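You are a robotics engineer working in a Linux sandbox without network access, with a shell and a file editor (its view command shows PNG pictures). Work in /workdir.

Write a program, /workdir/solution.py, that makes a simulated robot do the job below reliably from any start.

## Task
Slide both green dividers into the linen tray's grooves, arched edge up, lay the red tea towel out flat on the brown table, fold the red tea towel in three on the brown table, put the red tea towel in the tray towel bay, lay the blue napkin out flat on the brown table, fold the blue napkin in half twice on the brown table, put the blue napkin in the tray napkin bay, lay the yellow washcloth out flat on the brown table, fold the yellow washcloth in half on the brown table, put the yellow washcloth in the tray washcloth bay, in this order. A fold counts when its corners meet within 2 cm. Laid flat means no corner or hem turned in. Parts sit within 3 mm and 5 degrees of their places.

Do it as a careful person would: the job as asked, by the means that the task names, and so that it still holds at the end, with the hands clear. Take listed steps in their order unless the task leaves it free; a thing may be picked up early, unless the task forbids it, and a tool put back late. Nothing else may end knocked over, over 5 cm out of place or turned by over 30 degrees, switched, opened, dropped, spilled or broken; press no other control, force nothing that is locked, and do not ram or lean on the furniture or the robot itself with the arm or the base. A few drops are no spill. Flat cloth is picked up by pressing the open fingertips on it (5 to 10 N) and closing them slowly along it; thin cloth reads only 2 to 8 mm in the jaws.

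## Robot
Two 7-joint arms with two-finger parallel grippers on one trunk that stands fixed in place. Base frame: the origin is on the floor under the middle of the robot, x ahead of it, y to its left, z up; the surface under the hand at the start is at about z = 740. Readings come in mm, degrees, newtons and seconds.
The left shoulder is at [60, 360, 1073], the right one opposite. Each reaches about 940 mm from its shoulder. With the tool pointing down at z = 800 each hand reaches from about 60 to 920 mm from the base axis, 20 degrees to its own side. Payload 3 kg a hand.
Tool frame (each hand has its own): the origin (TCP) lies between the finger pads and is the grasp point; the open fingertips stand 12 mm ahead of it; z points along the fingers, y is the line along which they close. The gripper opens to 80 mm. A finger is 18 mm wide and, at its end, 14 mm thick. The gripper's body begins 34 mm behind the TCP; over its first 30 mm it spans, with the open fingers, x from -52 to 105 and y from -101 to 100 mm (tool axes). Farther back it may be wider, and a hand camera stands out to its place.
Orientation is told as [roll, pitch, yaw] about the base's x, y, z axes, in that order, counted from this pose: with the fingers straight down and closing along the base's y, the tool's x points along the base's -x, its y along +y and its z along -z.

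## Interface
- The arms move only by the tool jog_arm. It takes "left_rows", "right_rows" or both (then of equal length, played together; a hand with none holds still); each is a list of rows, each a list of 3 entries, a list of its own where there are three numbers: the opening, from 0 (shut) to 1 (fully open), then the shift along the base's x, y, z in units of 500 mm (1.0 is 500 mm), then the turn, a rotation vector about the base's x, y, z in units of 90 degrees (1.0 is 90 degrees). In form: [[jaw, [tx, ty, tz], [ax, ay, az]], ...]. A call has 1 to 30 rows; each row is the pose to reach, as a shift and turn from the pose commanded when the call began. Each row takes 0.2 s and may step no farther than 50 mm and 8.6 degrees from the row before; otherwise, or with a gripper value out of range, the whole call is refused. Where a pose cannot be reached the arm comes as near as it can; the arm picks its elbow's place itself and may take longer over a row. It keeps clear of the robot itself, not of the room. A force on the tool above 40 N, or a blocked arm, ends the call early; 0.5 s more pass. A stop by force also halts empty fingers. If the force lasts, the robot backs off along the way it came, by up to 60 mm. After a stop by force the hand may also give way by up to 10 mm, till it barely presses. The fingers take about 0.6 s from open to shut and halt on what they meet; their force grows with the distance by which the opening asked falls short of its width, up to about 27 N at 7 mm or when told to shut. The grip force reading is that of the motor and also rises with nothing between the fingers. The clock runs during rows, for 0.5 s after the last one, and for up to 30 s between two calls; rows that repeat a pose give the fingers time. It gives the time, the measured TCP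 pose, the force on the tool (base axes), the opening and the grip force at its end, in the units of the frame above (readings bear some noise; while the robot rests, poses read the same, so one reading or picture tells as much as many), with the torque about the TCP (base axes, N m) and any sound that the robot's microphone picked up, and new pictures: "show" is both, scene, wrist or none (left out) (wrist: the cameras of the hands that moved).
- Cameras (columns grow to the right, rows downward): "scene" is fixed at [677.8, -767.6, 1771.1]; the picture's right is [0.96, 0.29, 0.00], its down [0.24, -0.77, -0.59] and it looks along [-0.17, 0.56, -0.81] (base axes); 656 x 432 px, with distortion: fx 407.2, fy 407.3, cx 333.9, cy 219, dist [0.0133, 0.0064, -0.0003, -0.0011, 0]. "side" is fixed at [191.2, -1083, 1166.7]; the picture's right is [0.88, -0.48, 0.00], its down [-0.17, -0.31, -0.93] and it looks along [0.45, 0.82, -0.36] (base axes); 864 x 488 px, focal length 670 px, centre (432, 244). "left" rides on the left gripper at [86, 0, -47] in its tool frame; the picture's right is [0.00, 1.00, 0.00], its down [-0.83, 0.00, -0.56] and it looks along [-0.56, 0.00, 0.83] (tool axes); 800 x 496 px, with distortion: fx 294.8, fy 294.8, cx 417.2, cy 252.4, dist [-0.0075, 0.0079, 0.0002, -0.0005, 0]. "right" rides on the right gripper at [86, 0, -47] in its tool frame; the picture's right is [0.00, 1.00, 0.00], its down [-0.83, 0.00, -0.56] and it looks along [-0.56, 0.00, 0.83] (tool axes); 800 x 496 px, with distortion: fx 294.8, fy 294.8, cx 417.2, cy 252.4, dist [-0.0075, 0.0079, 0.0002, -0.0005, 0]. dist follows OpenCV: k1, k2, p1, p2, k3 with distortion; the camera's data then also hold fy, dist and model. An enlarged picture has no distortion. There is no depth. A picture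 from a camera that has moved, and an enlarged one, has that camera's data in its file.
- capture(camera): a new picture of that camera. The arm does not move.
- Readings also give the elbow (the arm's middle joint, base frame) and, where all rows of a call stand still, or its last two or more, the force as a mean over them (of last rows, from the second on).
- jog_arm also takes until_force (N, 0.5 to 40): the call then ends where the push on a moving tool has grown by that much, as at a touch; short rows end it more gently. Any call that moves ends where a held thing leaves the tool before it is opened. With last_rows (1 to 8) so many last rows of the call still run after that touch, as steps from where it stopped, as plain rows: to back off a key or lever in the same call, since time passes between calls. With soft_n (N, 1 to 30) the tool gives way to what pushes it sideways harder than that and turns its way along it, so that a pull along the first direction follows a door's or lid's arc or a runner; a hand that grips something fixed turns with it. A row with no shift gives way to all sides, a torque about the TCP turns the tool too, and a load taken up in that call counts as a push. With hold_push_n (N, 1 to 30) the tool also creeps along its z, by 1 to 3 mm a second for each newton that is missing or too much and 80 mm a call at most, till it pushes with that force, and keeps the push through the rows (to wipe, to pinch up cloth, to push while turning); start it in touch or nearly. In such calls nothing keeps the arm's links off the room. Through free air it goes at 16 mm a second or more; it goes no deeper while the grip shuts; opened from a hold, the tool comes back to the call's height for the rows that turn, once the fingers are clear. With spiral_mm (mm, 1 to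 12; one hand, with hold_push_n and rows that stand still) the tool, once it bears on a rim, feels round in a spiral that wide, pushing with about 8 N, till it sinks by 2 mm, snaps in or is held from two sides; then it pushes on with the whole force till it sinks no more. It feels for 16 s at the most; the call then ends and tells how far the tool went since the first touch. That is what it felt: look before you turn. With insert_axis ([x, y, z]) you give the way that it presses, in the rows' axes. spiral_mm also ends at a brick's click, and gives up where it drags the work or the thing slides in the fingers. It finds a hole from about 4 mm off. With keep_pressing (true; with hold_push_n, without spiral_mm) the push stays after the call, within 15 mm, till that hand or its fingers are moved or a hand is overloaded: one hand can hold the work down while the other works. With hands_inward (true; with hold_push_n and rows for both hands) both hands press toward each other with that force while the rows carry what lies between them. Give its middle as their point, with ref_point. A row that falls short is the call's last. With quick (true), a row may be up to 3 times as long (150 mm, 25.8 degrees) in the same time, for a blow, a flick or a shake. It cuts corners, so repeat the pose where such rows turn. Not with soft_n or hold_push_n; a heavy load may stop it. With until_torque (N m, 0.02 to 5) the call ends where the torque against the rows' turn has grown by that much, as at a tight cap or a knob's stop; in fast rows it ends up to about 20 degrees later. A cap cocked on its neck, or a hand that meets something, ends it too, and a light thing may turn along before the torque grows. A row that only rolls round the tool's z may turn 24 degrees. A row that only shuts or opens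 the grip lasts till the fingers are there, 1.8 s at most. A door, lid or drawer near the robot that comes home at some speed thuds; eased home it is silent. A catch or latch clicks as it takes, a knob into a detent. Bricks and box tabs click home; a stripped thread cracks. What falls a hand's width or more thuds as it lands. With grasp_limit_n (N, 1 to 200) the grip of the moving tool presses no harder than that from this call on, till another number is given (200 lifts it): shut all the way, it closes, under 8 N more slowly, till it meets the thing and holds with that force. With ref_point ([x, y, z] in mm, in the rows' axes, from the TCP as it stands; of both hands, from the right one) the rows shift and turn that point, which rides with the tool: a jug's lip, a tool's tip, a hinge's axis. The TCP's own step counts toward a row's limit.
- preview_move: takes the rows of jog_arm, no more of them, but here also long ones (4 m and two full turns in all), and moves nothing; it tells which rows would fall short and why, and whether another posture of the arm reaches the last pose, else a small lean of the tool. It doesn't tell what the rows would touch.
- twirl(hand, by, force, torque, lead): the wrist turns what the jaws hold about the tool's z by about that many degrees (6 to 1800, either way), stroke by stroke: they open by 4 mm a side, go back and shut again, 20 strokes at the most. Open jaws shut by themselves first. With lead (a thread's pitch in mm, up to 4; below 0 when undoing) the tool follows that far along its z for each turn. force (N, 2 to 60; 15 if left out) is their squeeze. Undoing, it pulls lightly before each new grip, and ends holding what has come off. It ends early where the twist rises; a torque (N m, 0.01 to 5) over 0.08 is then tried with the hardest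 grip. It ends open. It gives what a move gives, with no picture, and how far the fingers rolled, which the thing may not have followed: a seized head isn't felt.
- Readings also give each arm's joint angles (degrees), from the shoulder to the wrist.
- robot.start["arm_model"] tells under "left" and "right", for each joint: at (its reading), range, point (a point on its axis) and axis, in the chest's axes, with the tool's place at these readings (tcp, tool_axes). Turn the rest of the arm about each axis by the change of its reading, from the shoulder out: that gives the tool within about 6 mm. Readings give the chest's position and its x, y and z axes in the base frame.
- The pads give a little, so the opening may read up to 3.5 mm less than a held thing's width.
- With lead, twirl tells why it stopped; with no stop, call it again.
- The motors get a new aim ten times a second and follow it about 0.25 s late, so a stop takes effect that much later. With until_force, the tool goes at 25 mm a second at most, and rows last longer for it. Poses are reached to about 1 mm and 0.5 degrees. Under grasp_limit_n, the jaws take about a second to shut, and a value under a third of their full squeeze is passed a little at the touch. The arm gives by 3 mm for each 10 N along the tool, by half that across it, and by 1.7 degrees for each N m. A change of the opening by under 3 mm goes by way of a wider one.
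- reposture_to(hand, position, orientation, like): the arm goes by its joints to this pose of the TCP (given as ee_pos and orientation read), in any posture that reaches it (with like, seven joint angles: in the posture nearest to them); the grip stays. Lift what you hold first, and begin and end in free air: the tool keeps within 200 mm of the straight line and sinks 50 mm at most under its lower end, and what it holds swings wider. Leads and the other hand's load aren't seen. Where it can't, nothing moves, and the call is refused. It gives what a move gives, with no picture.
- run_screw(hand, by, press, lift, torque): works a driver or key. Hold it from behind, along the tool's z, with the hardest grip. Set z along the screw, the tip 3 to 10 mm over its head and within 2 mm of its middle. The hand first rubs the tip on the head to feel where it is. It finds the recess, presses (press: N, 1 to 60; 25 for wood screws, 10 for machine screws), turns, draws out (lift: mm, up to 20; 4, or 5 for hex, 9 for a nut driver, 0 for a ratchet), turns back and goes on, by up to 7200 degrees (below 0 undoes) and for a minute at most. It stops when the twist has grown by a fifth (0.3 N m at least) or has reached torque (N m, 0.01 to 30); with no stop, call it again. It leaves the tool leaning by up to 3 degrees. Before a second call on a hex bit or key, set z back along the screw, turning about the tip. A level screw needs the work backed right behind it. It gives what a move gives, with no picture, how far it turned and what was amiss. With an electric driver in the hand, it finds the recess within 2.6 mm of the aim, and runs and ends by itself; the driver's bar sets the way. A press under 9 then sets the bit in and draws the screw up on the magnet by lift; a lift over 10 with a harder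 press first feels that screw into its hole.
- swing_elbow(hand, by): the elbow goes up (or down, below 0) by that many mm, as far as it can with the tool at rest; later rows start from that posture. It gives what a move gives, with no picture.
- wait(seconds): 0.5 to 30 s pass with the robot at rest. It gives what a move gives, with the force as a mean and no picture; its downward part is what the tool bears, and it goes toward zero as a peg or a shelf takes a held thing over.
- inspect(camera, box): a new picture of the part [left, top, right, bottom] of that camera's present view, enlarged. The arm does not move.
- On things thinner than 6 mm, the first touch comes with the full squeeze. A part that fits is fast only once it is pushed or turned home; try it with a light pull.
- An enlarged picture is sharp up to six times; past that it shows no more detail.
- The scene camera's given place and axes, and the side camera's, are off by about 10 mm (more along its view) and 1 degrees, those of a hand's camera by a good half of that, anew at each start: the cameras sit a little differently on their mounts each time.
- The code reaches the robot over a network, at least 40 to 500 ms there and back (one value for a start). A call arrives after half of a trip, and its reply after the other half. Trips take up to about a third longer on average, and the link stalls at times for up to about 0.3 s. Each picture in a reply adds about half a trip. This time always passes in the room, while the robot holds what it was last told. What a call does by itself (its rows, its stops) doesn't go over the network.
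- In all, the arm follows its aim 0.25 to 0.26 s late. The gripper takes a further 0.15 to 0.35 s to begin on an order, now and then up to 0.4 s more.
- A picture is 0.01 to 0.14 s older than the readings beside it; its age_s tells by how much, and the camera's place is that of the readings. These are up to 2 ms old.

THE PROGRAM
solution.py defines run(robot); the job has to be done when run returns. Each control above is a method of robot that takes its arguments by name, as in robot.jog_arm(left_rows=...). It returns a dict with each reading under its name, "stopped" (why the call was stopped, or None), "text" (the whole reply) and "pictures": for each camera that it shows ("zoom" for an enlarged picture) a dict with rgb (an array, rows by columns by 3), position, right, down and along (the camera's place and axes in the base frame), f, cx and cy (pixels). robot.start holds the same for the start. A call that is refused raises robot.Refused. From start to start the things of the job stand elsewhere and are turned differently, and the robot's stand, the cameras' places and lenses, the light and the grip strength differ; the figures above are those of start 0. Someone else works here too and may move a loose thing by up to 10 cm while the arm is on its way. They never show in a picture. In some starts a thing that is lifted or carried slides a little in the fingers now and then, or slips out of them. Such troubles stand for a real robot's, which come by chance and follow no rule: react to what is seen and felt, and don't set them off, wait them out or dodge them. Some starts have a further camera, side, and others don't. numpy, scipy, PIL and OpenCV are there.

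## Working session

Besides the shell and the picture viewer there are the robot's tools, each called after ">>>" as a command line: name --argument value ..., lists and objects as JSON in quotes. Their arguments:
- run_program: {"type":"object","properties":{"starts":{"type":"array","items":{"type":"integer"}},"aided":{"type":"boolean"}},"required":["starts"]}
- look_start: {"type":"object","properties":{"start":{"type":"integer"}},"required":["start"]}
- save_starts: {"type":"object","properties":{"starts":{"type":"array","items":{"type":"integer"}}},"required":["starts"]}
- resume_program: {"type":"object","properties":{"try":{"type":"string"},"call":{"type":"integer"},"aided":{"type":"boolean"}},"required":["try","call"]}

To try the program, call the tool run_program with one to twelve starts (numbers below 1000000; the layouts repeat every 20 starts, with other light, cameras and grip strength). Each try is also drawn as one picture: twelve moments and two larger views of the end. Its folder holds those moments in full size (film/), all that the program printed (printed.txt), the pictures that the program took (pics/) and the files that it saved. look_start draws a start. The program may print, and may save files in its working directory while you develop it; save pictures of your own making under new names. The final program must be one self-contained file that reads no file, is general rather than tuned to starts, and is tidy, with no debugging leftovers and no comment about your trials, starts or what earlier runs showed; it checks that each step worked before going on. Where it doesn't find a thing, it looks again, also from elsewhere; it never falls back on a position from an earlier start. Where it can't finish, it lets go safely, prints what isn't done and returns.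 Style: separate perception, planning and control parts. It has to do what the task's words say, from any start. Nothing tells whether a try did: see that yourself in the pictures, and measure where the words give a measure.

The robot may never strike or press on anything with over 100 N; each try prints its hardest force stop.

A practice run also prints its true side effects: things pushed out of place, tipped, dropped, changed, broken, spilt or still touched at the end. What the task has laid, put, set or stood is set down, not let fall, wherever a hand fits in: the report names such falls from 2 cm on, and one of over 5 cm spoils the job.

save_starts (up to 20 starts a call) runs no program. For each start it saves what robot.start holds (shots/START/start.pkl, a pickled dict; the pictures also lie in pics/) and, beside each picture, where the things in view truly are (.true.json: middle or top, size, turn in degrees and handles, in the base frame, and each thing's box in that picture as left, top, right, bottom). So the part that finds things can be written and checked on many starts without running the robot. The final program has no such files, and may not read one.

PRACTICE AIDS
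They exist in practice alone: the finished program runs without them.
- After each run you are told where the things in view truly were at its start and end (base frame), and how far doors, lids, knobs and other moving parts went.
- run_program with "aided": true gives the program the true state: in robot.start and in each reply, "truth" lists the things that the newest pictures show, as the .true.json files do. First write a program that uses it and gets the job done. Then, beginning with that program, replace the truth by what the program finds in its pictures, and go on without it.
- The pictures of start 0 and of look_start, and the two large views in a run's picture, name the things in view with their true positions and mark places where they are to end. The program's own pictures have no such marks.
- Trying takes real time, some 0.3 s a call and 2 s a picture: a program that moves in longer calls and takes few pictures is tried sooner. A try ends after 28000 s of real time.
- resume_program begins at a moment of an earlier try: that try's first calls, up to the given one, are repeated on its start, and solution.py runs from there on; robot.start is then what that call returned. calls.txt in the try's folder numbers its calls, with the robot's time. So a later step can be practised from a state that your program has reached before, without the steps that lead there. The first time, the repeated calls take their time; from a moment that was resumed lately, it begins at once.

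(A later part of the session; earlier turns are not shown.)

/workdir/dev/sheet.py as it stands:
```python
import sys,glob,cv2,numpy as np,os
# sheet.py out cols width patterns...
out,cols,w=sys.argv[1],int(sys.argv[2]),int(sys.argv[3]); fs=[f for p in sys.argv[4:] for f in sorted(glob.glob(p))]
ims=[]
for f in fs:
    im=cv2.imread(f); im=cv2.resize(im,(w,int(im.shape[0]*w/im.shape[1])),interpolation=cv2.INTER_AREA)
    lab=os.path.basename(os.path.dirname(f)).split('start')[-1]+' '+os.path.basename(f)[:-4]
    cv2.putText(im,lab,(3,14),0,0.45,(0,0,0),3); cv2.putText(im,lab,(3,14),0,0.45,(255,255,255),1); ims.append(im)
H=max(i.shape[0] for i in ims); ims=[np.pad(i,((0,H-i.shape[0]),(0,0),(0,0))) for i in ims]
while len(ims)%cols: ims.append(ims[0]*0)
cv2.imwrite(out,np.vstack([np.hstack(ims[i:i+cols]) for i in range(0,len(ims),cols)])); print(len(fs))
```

View /workdir/v/a.png

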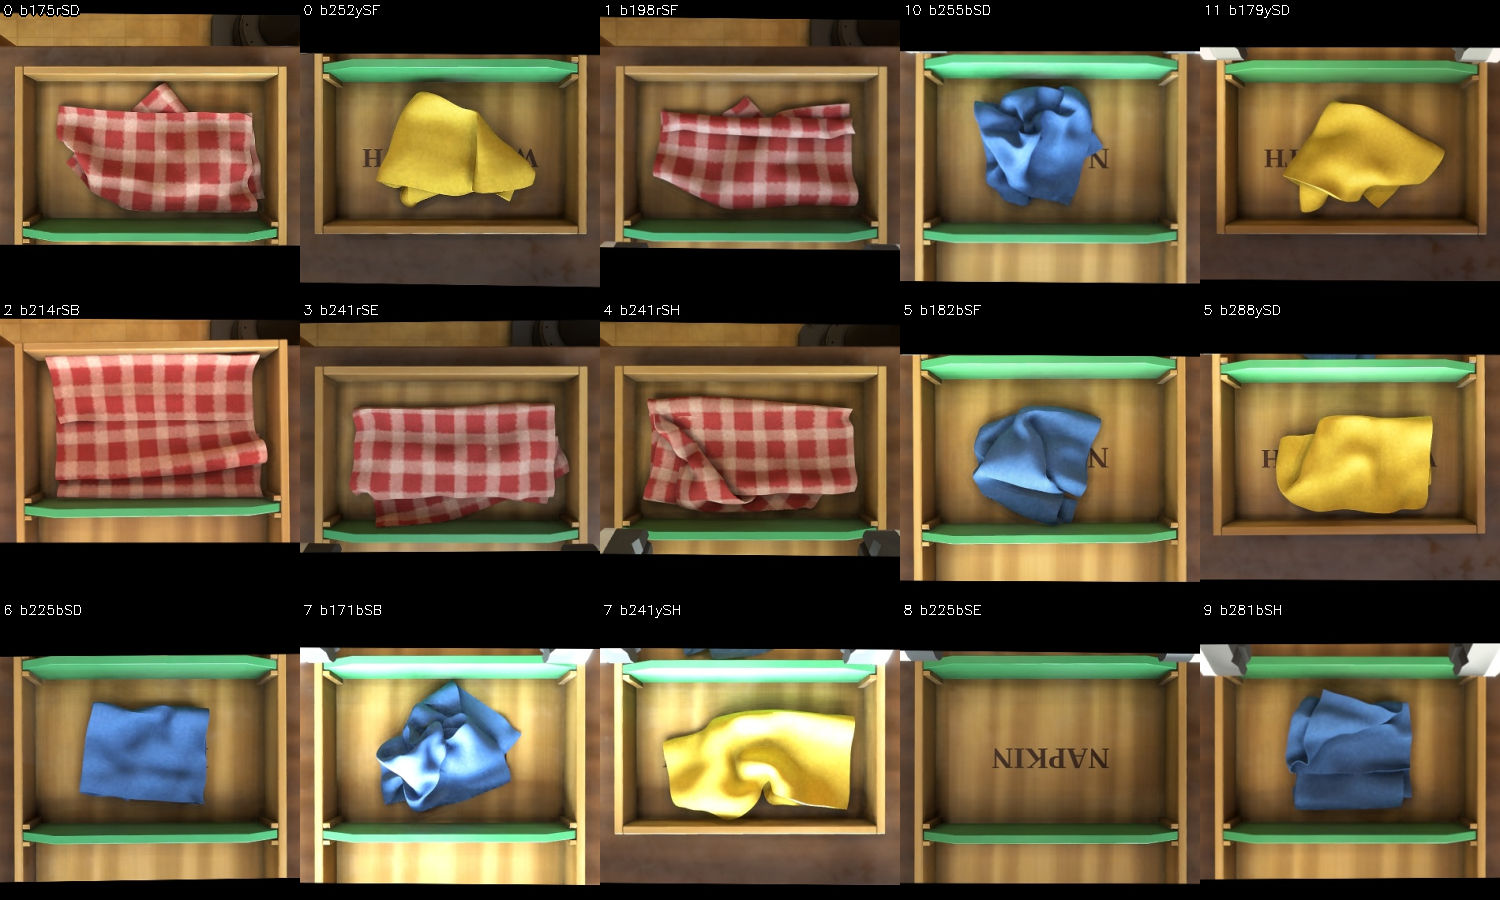

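View /workdir/v/b.png

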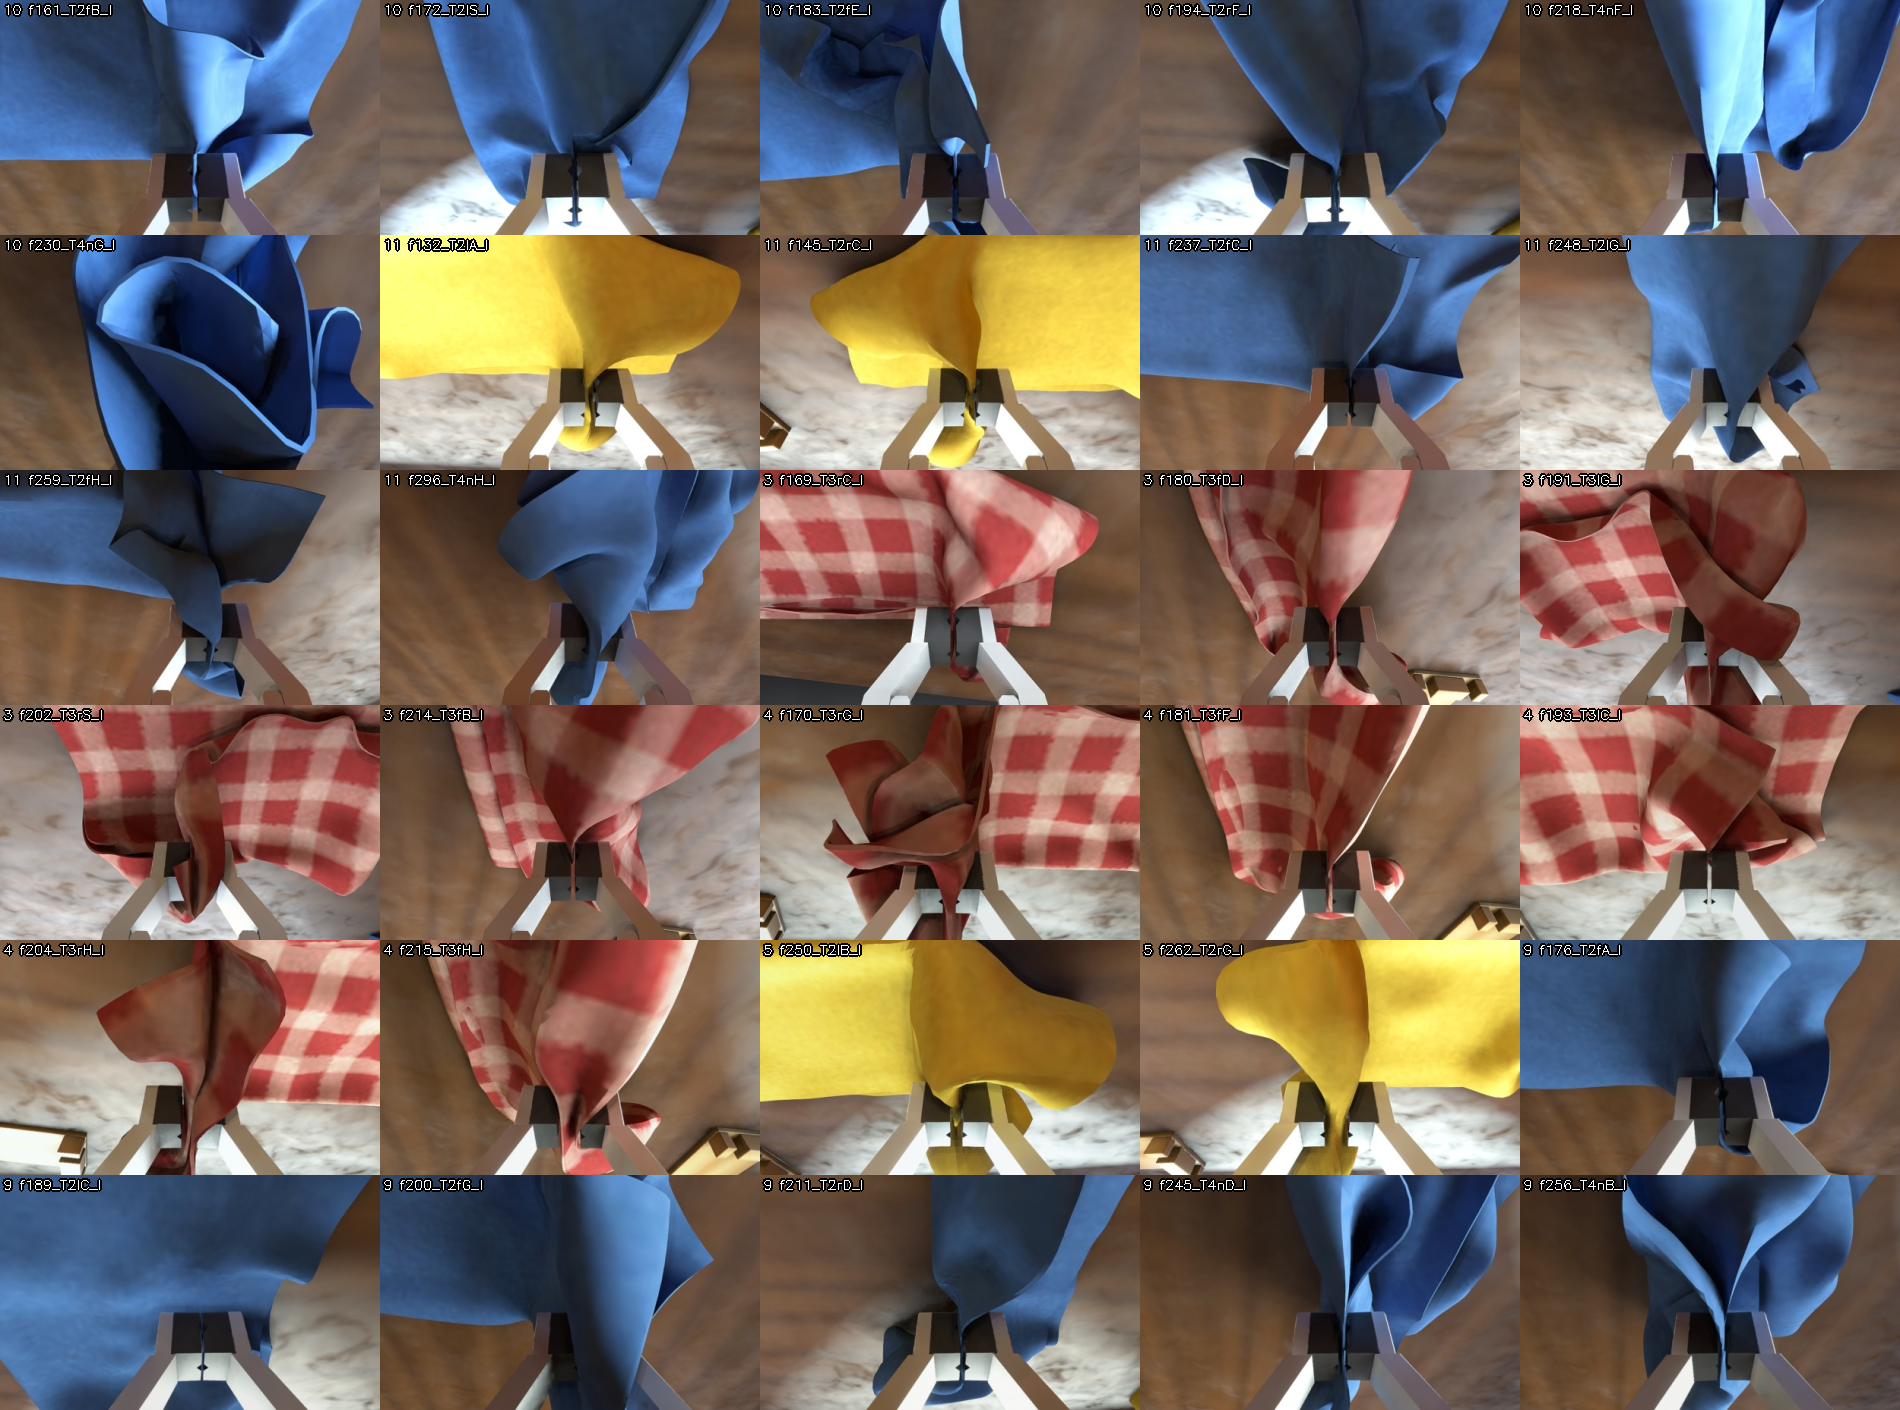

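```bash
cd /workdir; for s in 0 1 3 9 11; do grep -n "NOTE drape\|NOTE FOLD" runs/019_start$s/log.txt | tr '\n' ';' | cut -c1-600; echo; ls runs/019_start$s/f*drahang_r.jpg | tr '\n' ' '; echo; done
```

```text
213:NOTE drape hang [2.6, 2.6];216:NOTE drape laid [2.5, 2.6];225:NOTE FOLD red 1 True 262 137 263 142 c6 b8 t=502;363:NOTE drape hang [1.6, 1.9];365:NOTE drape laid [1.6, 1.9];374:NOTE FOLD blue 1 True 148 299 148 302 c11 b9 t=806;384:NOTE drape hang [3.7, 10.2];386:NOTE drape laid [3.7, 10.2];395:NOTE FOLD blue 2 False 223 135 152 210 c50 b40 t=850;

runs/019_start0/f182_drahang_r.jpg runs/019_start0/f302_drahang_r.jpg runs/019_start0/f318_drahang_r.jpg 
270:NOTE drape hang [2.2, 2.2];272:NOTE drape laid [2.2, 2.2];281:NOTE FOLD blue 1 True 148 293 145 296 c7 b6 t=571;291:NOTE drape hang [4.3, 10.9];293:NOTE drape laid [5.0, 10.9];302:NOTE FOLD blue 2 False 235 134 147 223 c72 b43 t=619;421:NOTE drape hang [2.0, 2.1];423:NOTE drape laid [2.0, 2.1];432:NOTE FOLD blue 1 True 147 292 147 296 c4 b5 t=905;442:NOTE drape hang [2.2, 4.5];453:NOTE FOLD blue 2 False 144 123 154 149 c17 b14 t=953;

runs/019_start1/f233_drahang_r.jpg runs/019_start1/f249_drahang_r.jpg runs/019_start1/f359_drahang_r.jpg runs/019_start1/f375_drahang_r.jpg 
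238:NOTE drape hang [2.0, 2.0];240:NOTE drape laid [2.0, 2.0];249:NOTE FOLD blue 1 True 142 293 151 297 c2 b5 t=512;259:NOTE drape hang [2.4, 2.2];270:NOTE FOLD blue 2 False 135 107 180 148 c27 b24 t=556;

runs/019_start3/f203_drahang_r.jpg runs/019_start3/f219_drahang_r.jpg 
173:NOTE FOLD blue 1 False 95 296 88 300 c10 b10 t=367;249:NOTE drape hang [1.9, 2.1];251:NOTE drape laid [1.9, 2.1];260:NOTE FOLD blue 1 True 146 294 145 292 c5 b5 t=568;270:NOTE drape hang [2.3, 9.2];272:NOTE drape laid [2.3, 9.2];281:NOTE FOLD blue 2 False 157 171 153 147 c17 b16 t=624;366:NOTE drape hang [2.1, 2.0];368:NOTE drape laid [2.1, 2.0];377:NOTE FOLD blue 1 True 147 294 149 295 c5 b6 t=863;387:NOTE drape hang [2.3, 9.6];389:NOTE drape laid [2.3, 9.6];398:NOTE FOLD blue 2 False 188 151 144 181 c32 b32 t=912;

runs/019_start9/f211_drahang_r.jpg runs/019_start9/f227_drahang_r.jpg runs/019_start9/f308_drahang_r.jpg runs/019_start9/f324_drahang_r.jpg 
164:NOTE drape hang [2.4, 2.1];166:NOTE drape laid [2.4, 2.1];175:NOTE FOLD blue 1 True 145 290 142 295 c3 b6 t=332;185:NOTE drape hang [3.5, 10.9];196:NOTE FOLD blue 2 False 139 129 165 121 c12 b12 t=384;403:NOTE drape hang [1.9, 2.0];405:NOTE drape laid [1.9, 2.0];414:NOTE FOLD blue 1 True 149 298 148 298 c7 b7 t=903;424:NOTE drape hang [10.1, 10.9];426:NOTE drape laid [10.1, 10.9];435:NOTE FOLD blue 2 False 257 130 141 236 c82 b42 t=942;

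runs/019_start11/f139_drahang_r.jpg runs/019_start11/f155_drahang_r.jpg runs/019_start11/f343_drahang_r.jpg runs/019_start11/f359_drahang_r.jpg 
```

```bash
cd /workdir; r=runs/019_start; python3 dev/sheet.py v/a.png 4 480 ${r}0/f318_drahang_?.jpg ${r}1/f249_drahang_?.jpg ${r}1/f375_drahang_?.jpg ${r}3/f219_drahang_?.jpg ${r}9/f227_drahang_?.jpg ${r}9/f324_drahang_?.jpg ${r}11/f155_drahang_?.jpg ${r}11/f359_drahang_?.jpg; python3 dev/sheet.py v/b.png 4 480 ${r}0/s31[78]_drape*.jpg ${r}1/s24[789]_drape*.jpg ${r}9/s22[567]_drape*.jpg ${r}9/s32[234]_drape*.jpg ${r}0/c3*bN*.jpg ${r}9/c*bN*.jpg
```

```text
16
14
```

View /workdir/v/a.png

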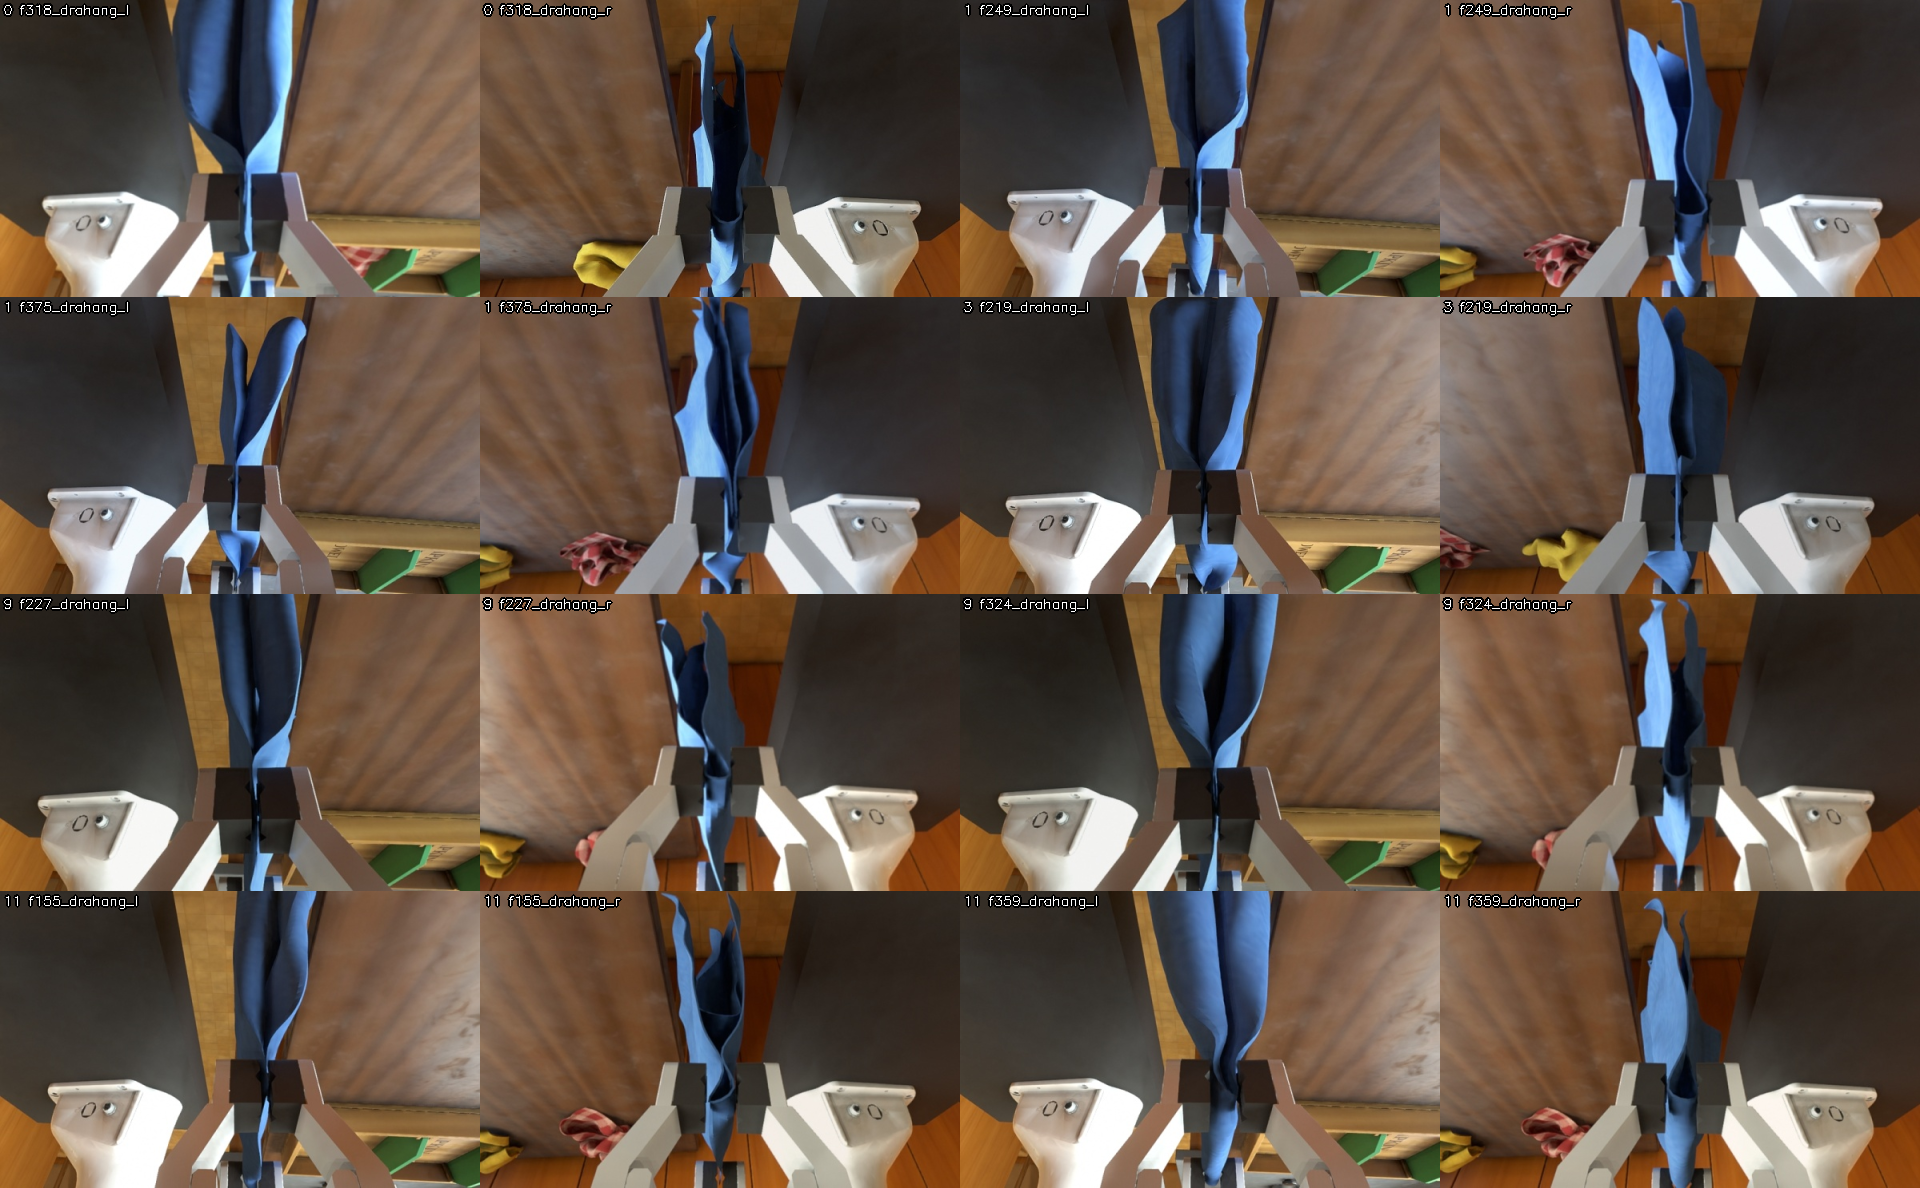

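View /workdir/v/b.png

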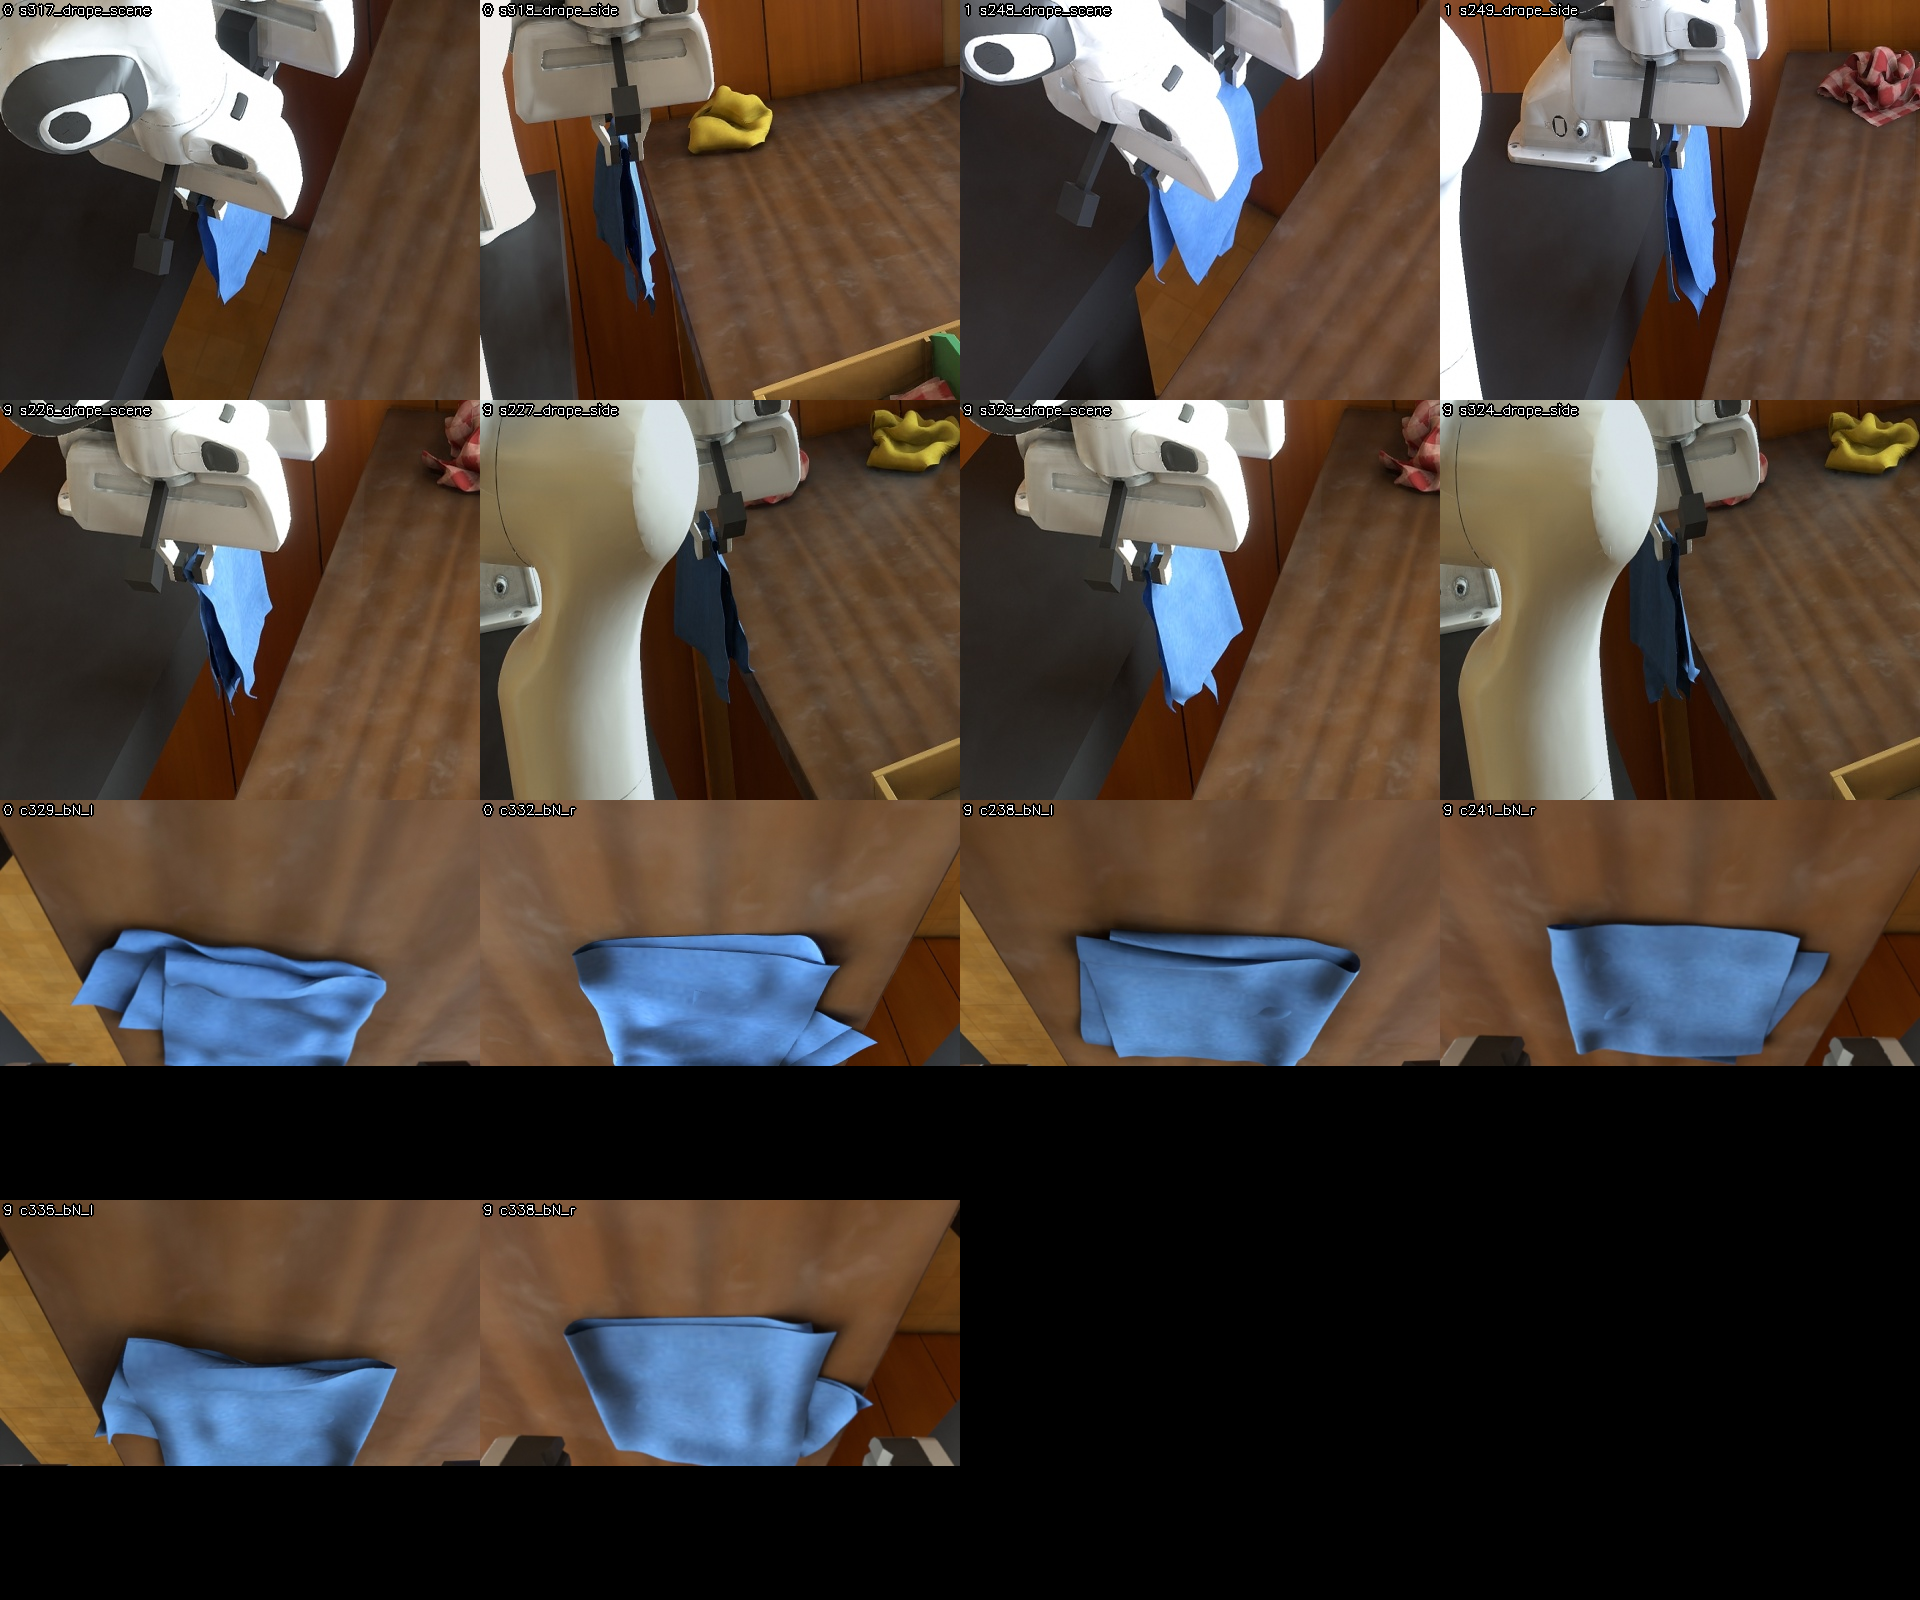

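```bash
cd /workdir; grep -n "def pinch" -A32 dev/src_015/j_cloth.py; grep -n "def closing_pose" -A14 dev/src_015/*.py; for s in 5 6 7 8 9 10 11; do echo "$s: $(grep -h 'NOTE\|PINCH fold\|PINCH turn' runs/015_start$s/log.txt | cut -c1-60 | tr '\n' ';' | sed 's/NOTE //g; s/   PINCH/P/g' | cut -c1-900)"; done
```

```text
70:    def pinch(self, cloth, grips, nip=HEM_NIP, layers=1):
71-        """Presses the fingertips down and shuts them slowly."""
72-        arms = self.arms
73-
74-        def stage(placed, left_open, height=0.0):
75-            return {hand: Step(*raised(closing_pose(grip, nip, placed), height + sunk[hand]), left_open)
76-                    for hand, grip in grips.items()}
77-
78-        sunk, width = dict.fromkeys(grips, layers * cloth.thick), nip.opening
79-        if not arms.move(in_step(stage(width, width, 50), stage(width, width, 9)), step=36, hold=1):
80-            self.let_go(grips)
81-            return False
82-        stages = [stage(width, width, 9)] * 4
83-        sunk = {hand: height + 9 for hand, height in sunk.items()}
84-        for _ in range(3):
85-            widths = [*np.arange(width, 7, -max(5, width / 9)), 0]
86-            for before, after in zip(widths, widths[1:]):
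87-                stages += [stage(max(after, 3), before), stage(max(after, 3), after)]
88-            if arms.move(in_step(*stages, stage(3, 0)), hold_push_n=nip.press, insert_axis=[0, 0, -1]):
89-                break
90-            stages, width = [], min(map(arms.width, grips))
91-            sunk = {hand: arms.aim[hand].at[2] - closing_pose(grip, nip, width).at[2] for hand, grip in grips.items()}
92-        held = self.holding(cloth, grips)
93-        self.misses = 0 if held else self.misses + 1
94-        if not held:
95-            self.let_go(grips)
96-        return held
97-
98-    def let_go(self, hands, stroke=(0, 0), opening=34):
99-        """Opens the fingers and rises; a stroke first brushes flat the hem that stood between them."""
100-        arms = self.arms
101-        arms.move({hand: [Step(opening=opening)] for hand in hands})
102-        beyond = {hand: Pose(arms.aim[hand].at + (*stroke, 0), arms.aim[hand].axes) for hand in hands}
dev/src_015/f_cloth_plan.py:272:def closing_pose(grip, nip, opening):
dev/src_015/f_cloth_plan.py-273-    """The tool's pose when the fingers have shut to this opening."""
dev/src_015/f_cloth_plan.py-274-    inward = lifted(grip.pinch.inward, 0)
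dev/src_015/f_cloth_plan.py-275-    slant = tipped(-grip.pinch.inward, math.degrees(math.asin(nip.step / (max(opening, 18) + 14))))
dev/src_015/f_cloth_plan.py-276-    pad = grip.pose.at + FINGERTIP * grip.pose.axes[:, 2] + inward * (nip.deeper - nip.drift * (nip.opening - opening))
dev/src_015/f_cloth_plan.py-277-    axes = slant @ grip.pose.axes
dev/src_015/f_cloth_plan.py-278-    return Pose(pad - slant @ inward * opening / 2 - FINGERTIP * axes[:, 2], axes)
5: FLAT;P turn_over True [2.3, 2.1];t  [2.3, 2.1] [array([-2.5, -0.7,  0.3]), array([2.3, 0;134 297 148 296 c8 F;P turn_over False [1.7, 0.3];146 272 148 280 c12 FD;P turn_over True [2.0, 2.2];t  [2.0, 2.1] [array([ 0.5, -1.2,  0. ]), array([-0.1, ;151 142 150 145 c4 FD;hang [10.6];in [10.7];down [10.7];FLAT;P turn_over True [3.7, 3.2];t  [3.8, 3.2] [array([-0.8, -2.8,  1.8]), array([0.1, 3;264 136 266 137 c10 F;trial yellow 2 l B 4.3 4.7;258 138 262 131 c4 TlB;trial yellow 2 r G 9.1 8.3;219 137 242 134 c8 TrG;hang [4.6];in [4.5];down [4.5];
6: FLAT;P turn_over True [1.5, 2.0];t  [1.5, 2.1] [array([-2.3, -0.5, -0.3]), array([1.1, 0;149 298 146 292 c7 F;P turn_over True [2.3, 1.6];t  [2.2, 1.6] [array([-0.4, -2.2,  0.7]), array([-0.2, ;155 144 157 151 c12 FF;hang [3.1];in [3.1];down [3.1];FLAT;P turn_over False [4.0, 2.2];
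7: FLAT;P turn_over True [2.4, 2.1];t  [2.3, 2.1] [array([-3.6,  0.5,  0.4]), array([2.6, 0;138 294 149 295 c8 F;P turn_over True [1.6, 3.0];t  [1.6, 3.0] [array([-0.6, -4.4,  1.4]), array([-1. , ;151 134 146 149 c7 FS;hang [1.8];in [1.8];down [1.8];FLAT;P turn_over True [4.5, 5.7];t  [4.4, 5.1] [array([ 0.5, -4.5,  0.9]), array([-0.7, ;261 136 271 131 c4 F;hang [8.5];in [8.4];down [8.0];
8: FLAT;P turn_over True [2.2, 2.0];t  [2.2, 2.0] [array([-3.9,  0.1,  0.3]), array([4. , 0;148 295 143 291 c6 F;P turn_over True [2.0, 1.7];t  [2.1, 1.7] [array([-0.4, -1.9,  0.3]), array([0.3, 1;146 153 148 149 c9 FE;144 64 157 134 c40 SE;124 160 136 106 c28 SE;124 153 133 106 c23 SE;
9: FLAT;P turn_over True [2.3, 2.1];t  [2.3, 2.1] [array([ 0.1, -0.3,  0. ]), array([1. , 0;141 297 147 296 c5 F;trial blue 2 f A 1.6 1.6;141 292 150 288 c7 TfA;trial blue 2 l C 1.7 1.0;145 295 143 281 c10 TlC;trial blue 2 f G 2.6 2.6;146 260 148 268 c15 TfG;trial blue 2 r D 2.4 1.9;132 255 152 275 c15 TrD;P turn_over False [0.2, 1.8];137 248 150 266 c17 FD;P turn_over True [2.0, 2.4];t  [2.0, 2.3] [array([-1.1, -3.9, -1.1]), array([0.5, 3;149 128 153 151 c14 FD;trial blue 4 n D 3.1 3.1;144 136 160 150 c21 TnD;trial blue 4 n B 3.7 3.3;153 151 144 153 c12 TnB;hang [4.8];in [4.8];down [4.8];
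10: FLAT;P turn_over True [2.4, 2.0];t  [2.4, 2.0] [array([-1.4, -0.1,  0.5]), array([ 0.2, ;147 295 145 300 c4 F;trial blue 2 f B 4.0 1.7;147 292 146 296 c5 TfB;trial blue 2 l S 2.1 1.8;142 285 144 296 c4 TlS;trial blue 2 f E 2.4 2.3;146 280 143 287 c9 TfE;trial blue 2 r F 3.0 2.8;144 257 145 299 c16 TrF;P turn_over True [3.0, 3.2];t  [3.1, 3.2] [array([-2.1, -2.6,  1.6]), array([0. , 3;151 143 142 143 c4 FH;trial blue 4 n F 2.0 2.0;149 143 147 152 c7 TnF;trial blue 4 n G 4.7 4.7;147 121 150 131 c8 TnG;hang [2.0];in [1.9];down [2.2];
11: FLAT;P turn_over True [2.9, 3.2];t  [2.9, 2.8] [array([-0.9, -1.9,  0.6]), array([-0.2, ;263 134 259 138 c3 F;trial yellow 2 l A 5.0 4.9;260 136 258 136 c3 TlA;trial yellow 2 r C 5.0 4.7;258 133 259 136 c6 TrC;trial yellow 2 l D missed;249 135 256 137 c6 TlD;hang [4.2];in [4.4];down [4.4];FLAT;P turn_over True [2.6, 2.1];t  [1.9, 2.1] [array([-3.5,  0.3,  0.5]), array([2.1, 0;145 301 146 286 c9 F;trial blue 2 f C 7.1 2.1;147 295 144 278 c9 TfC;trial blue 2 l G 6.8 2.9;85 304 136 251 c11 TlG;trial blue 2 f H 3.3 3.2;122 293 137 255 c9 TfH;P turn_over True [2.4, 6.8];130 292 139 251 c10 FF;P turn_over True [2.7, 1.9];t  [2.3, 1.9] [array([ 0.4, -2.2,  0.1]), array([-0.9, ;146 157 150 142 c14 FF;trial blue 4 n H 4.3 4.0;
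```

```bash
cd /workdir; r=runs/015_start; python3 dev/sheet.py v/a.png 4 480 ${r}{5,6,7,8,9,10,11}/f*turn*.jpg; ls ${r}6/*.jpg | tr '\n' ' '
```

```text
34
runs/015_start6/b225bSD.jpg runs/015_start6/f186_turn_l.jpg runs/015_start6/f186_turn_r.jpg runs/015_start6/f200_turn_l.jpg runs/015_start6/f200_turn_r.jpg runs/015_start6/f214_hang_r.jpg runs/015_start6/f219_down_r.jpg runs/015_start6/o117r.jpg runs/015_start6/o127b.jpg runs/015_start6/o138y.jpg runs/015_start6/o148b.jpg runs/015_start6/o163b.jpg runs/015_start6/o181b.jpg runs/015_start6/o193b.jpg runs/015_start6/o207b.jpg runs/015_start6/o229y.jpg runs/015_start6/o240y.jpg runs/015_start6/o251y.jpg runs/015_start6/o266y.jpg runs/015_start6/o281y.jpg runs/015_start6/s213_hang_scene.jpg runs/015_start6/s214_hang_side.jpg runs/015_start6/s217_in_scene.jpg runs/015_start6/s218_in_side.jpg 
```

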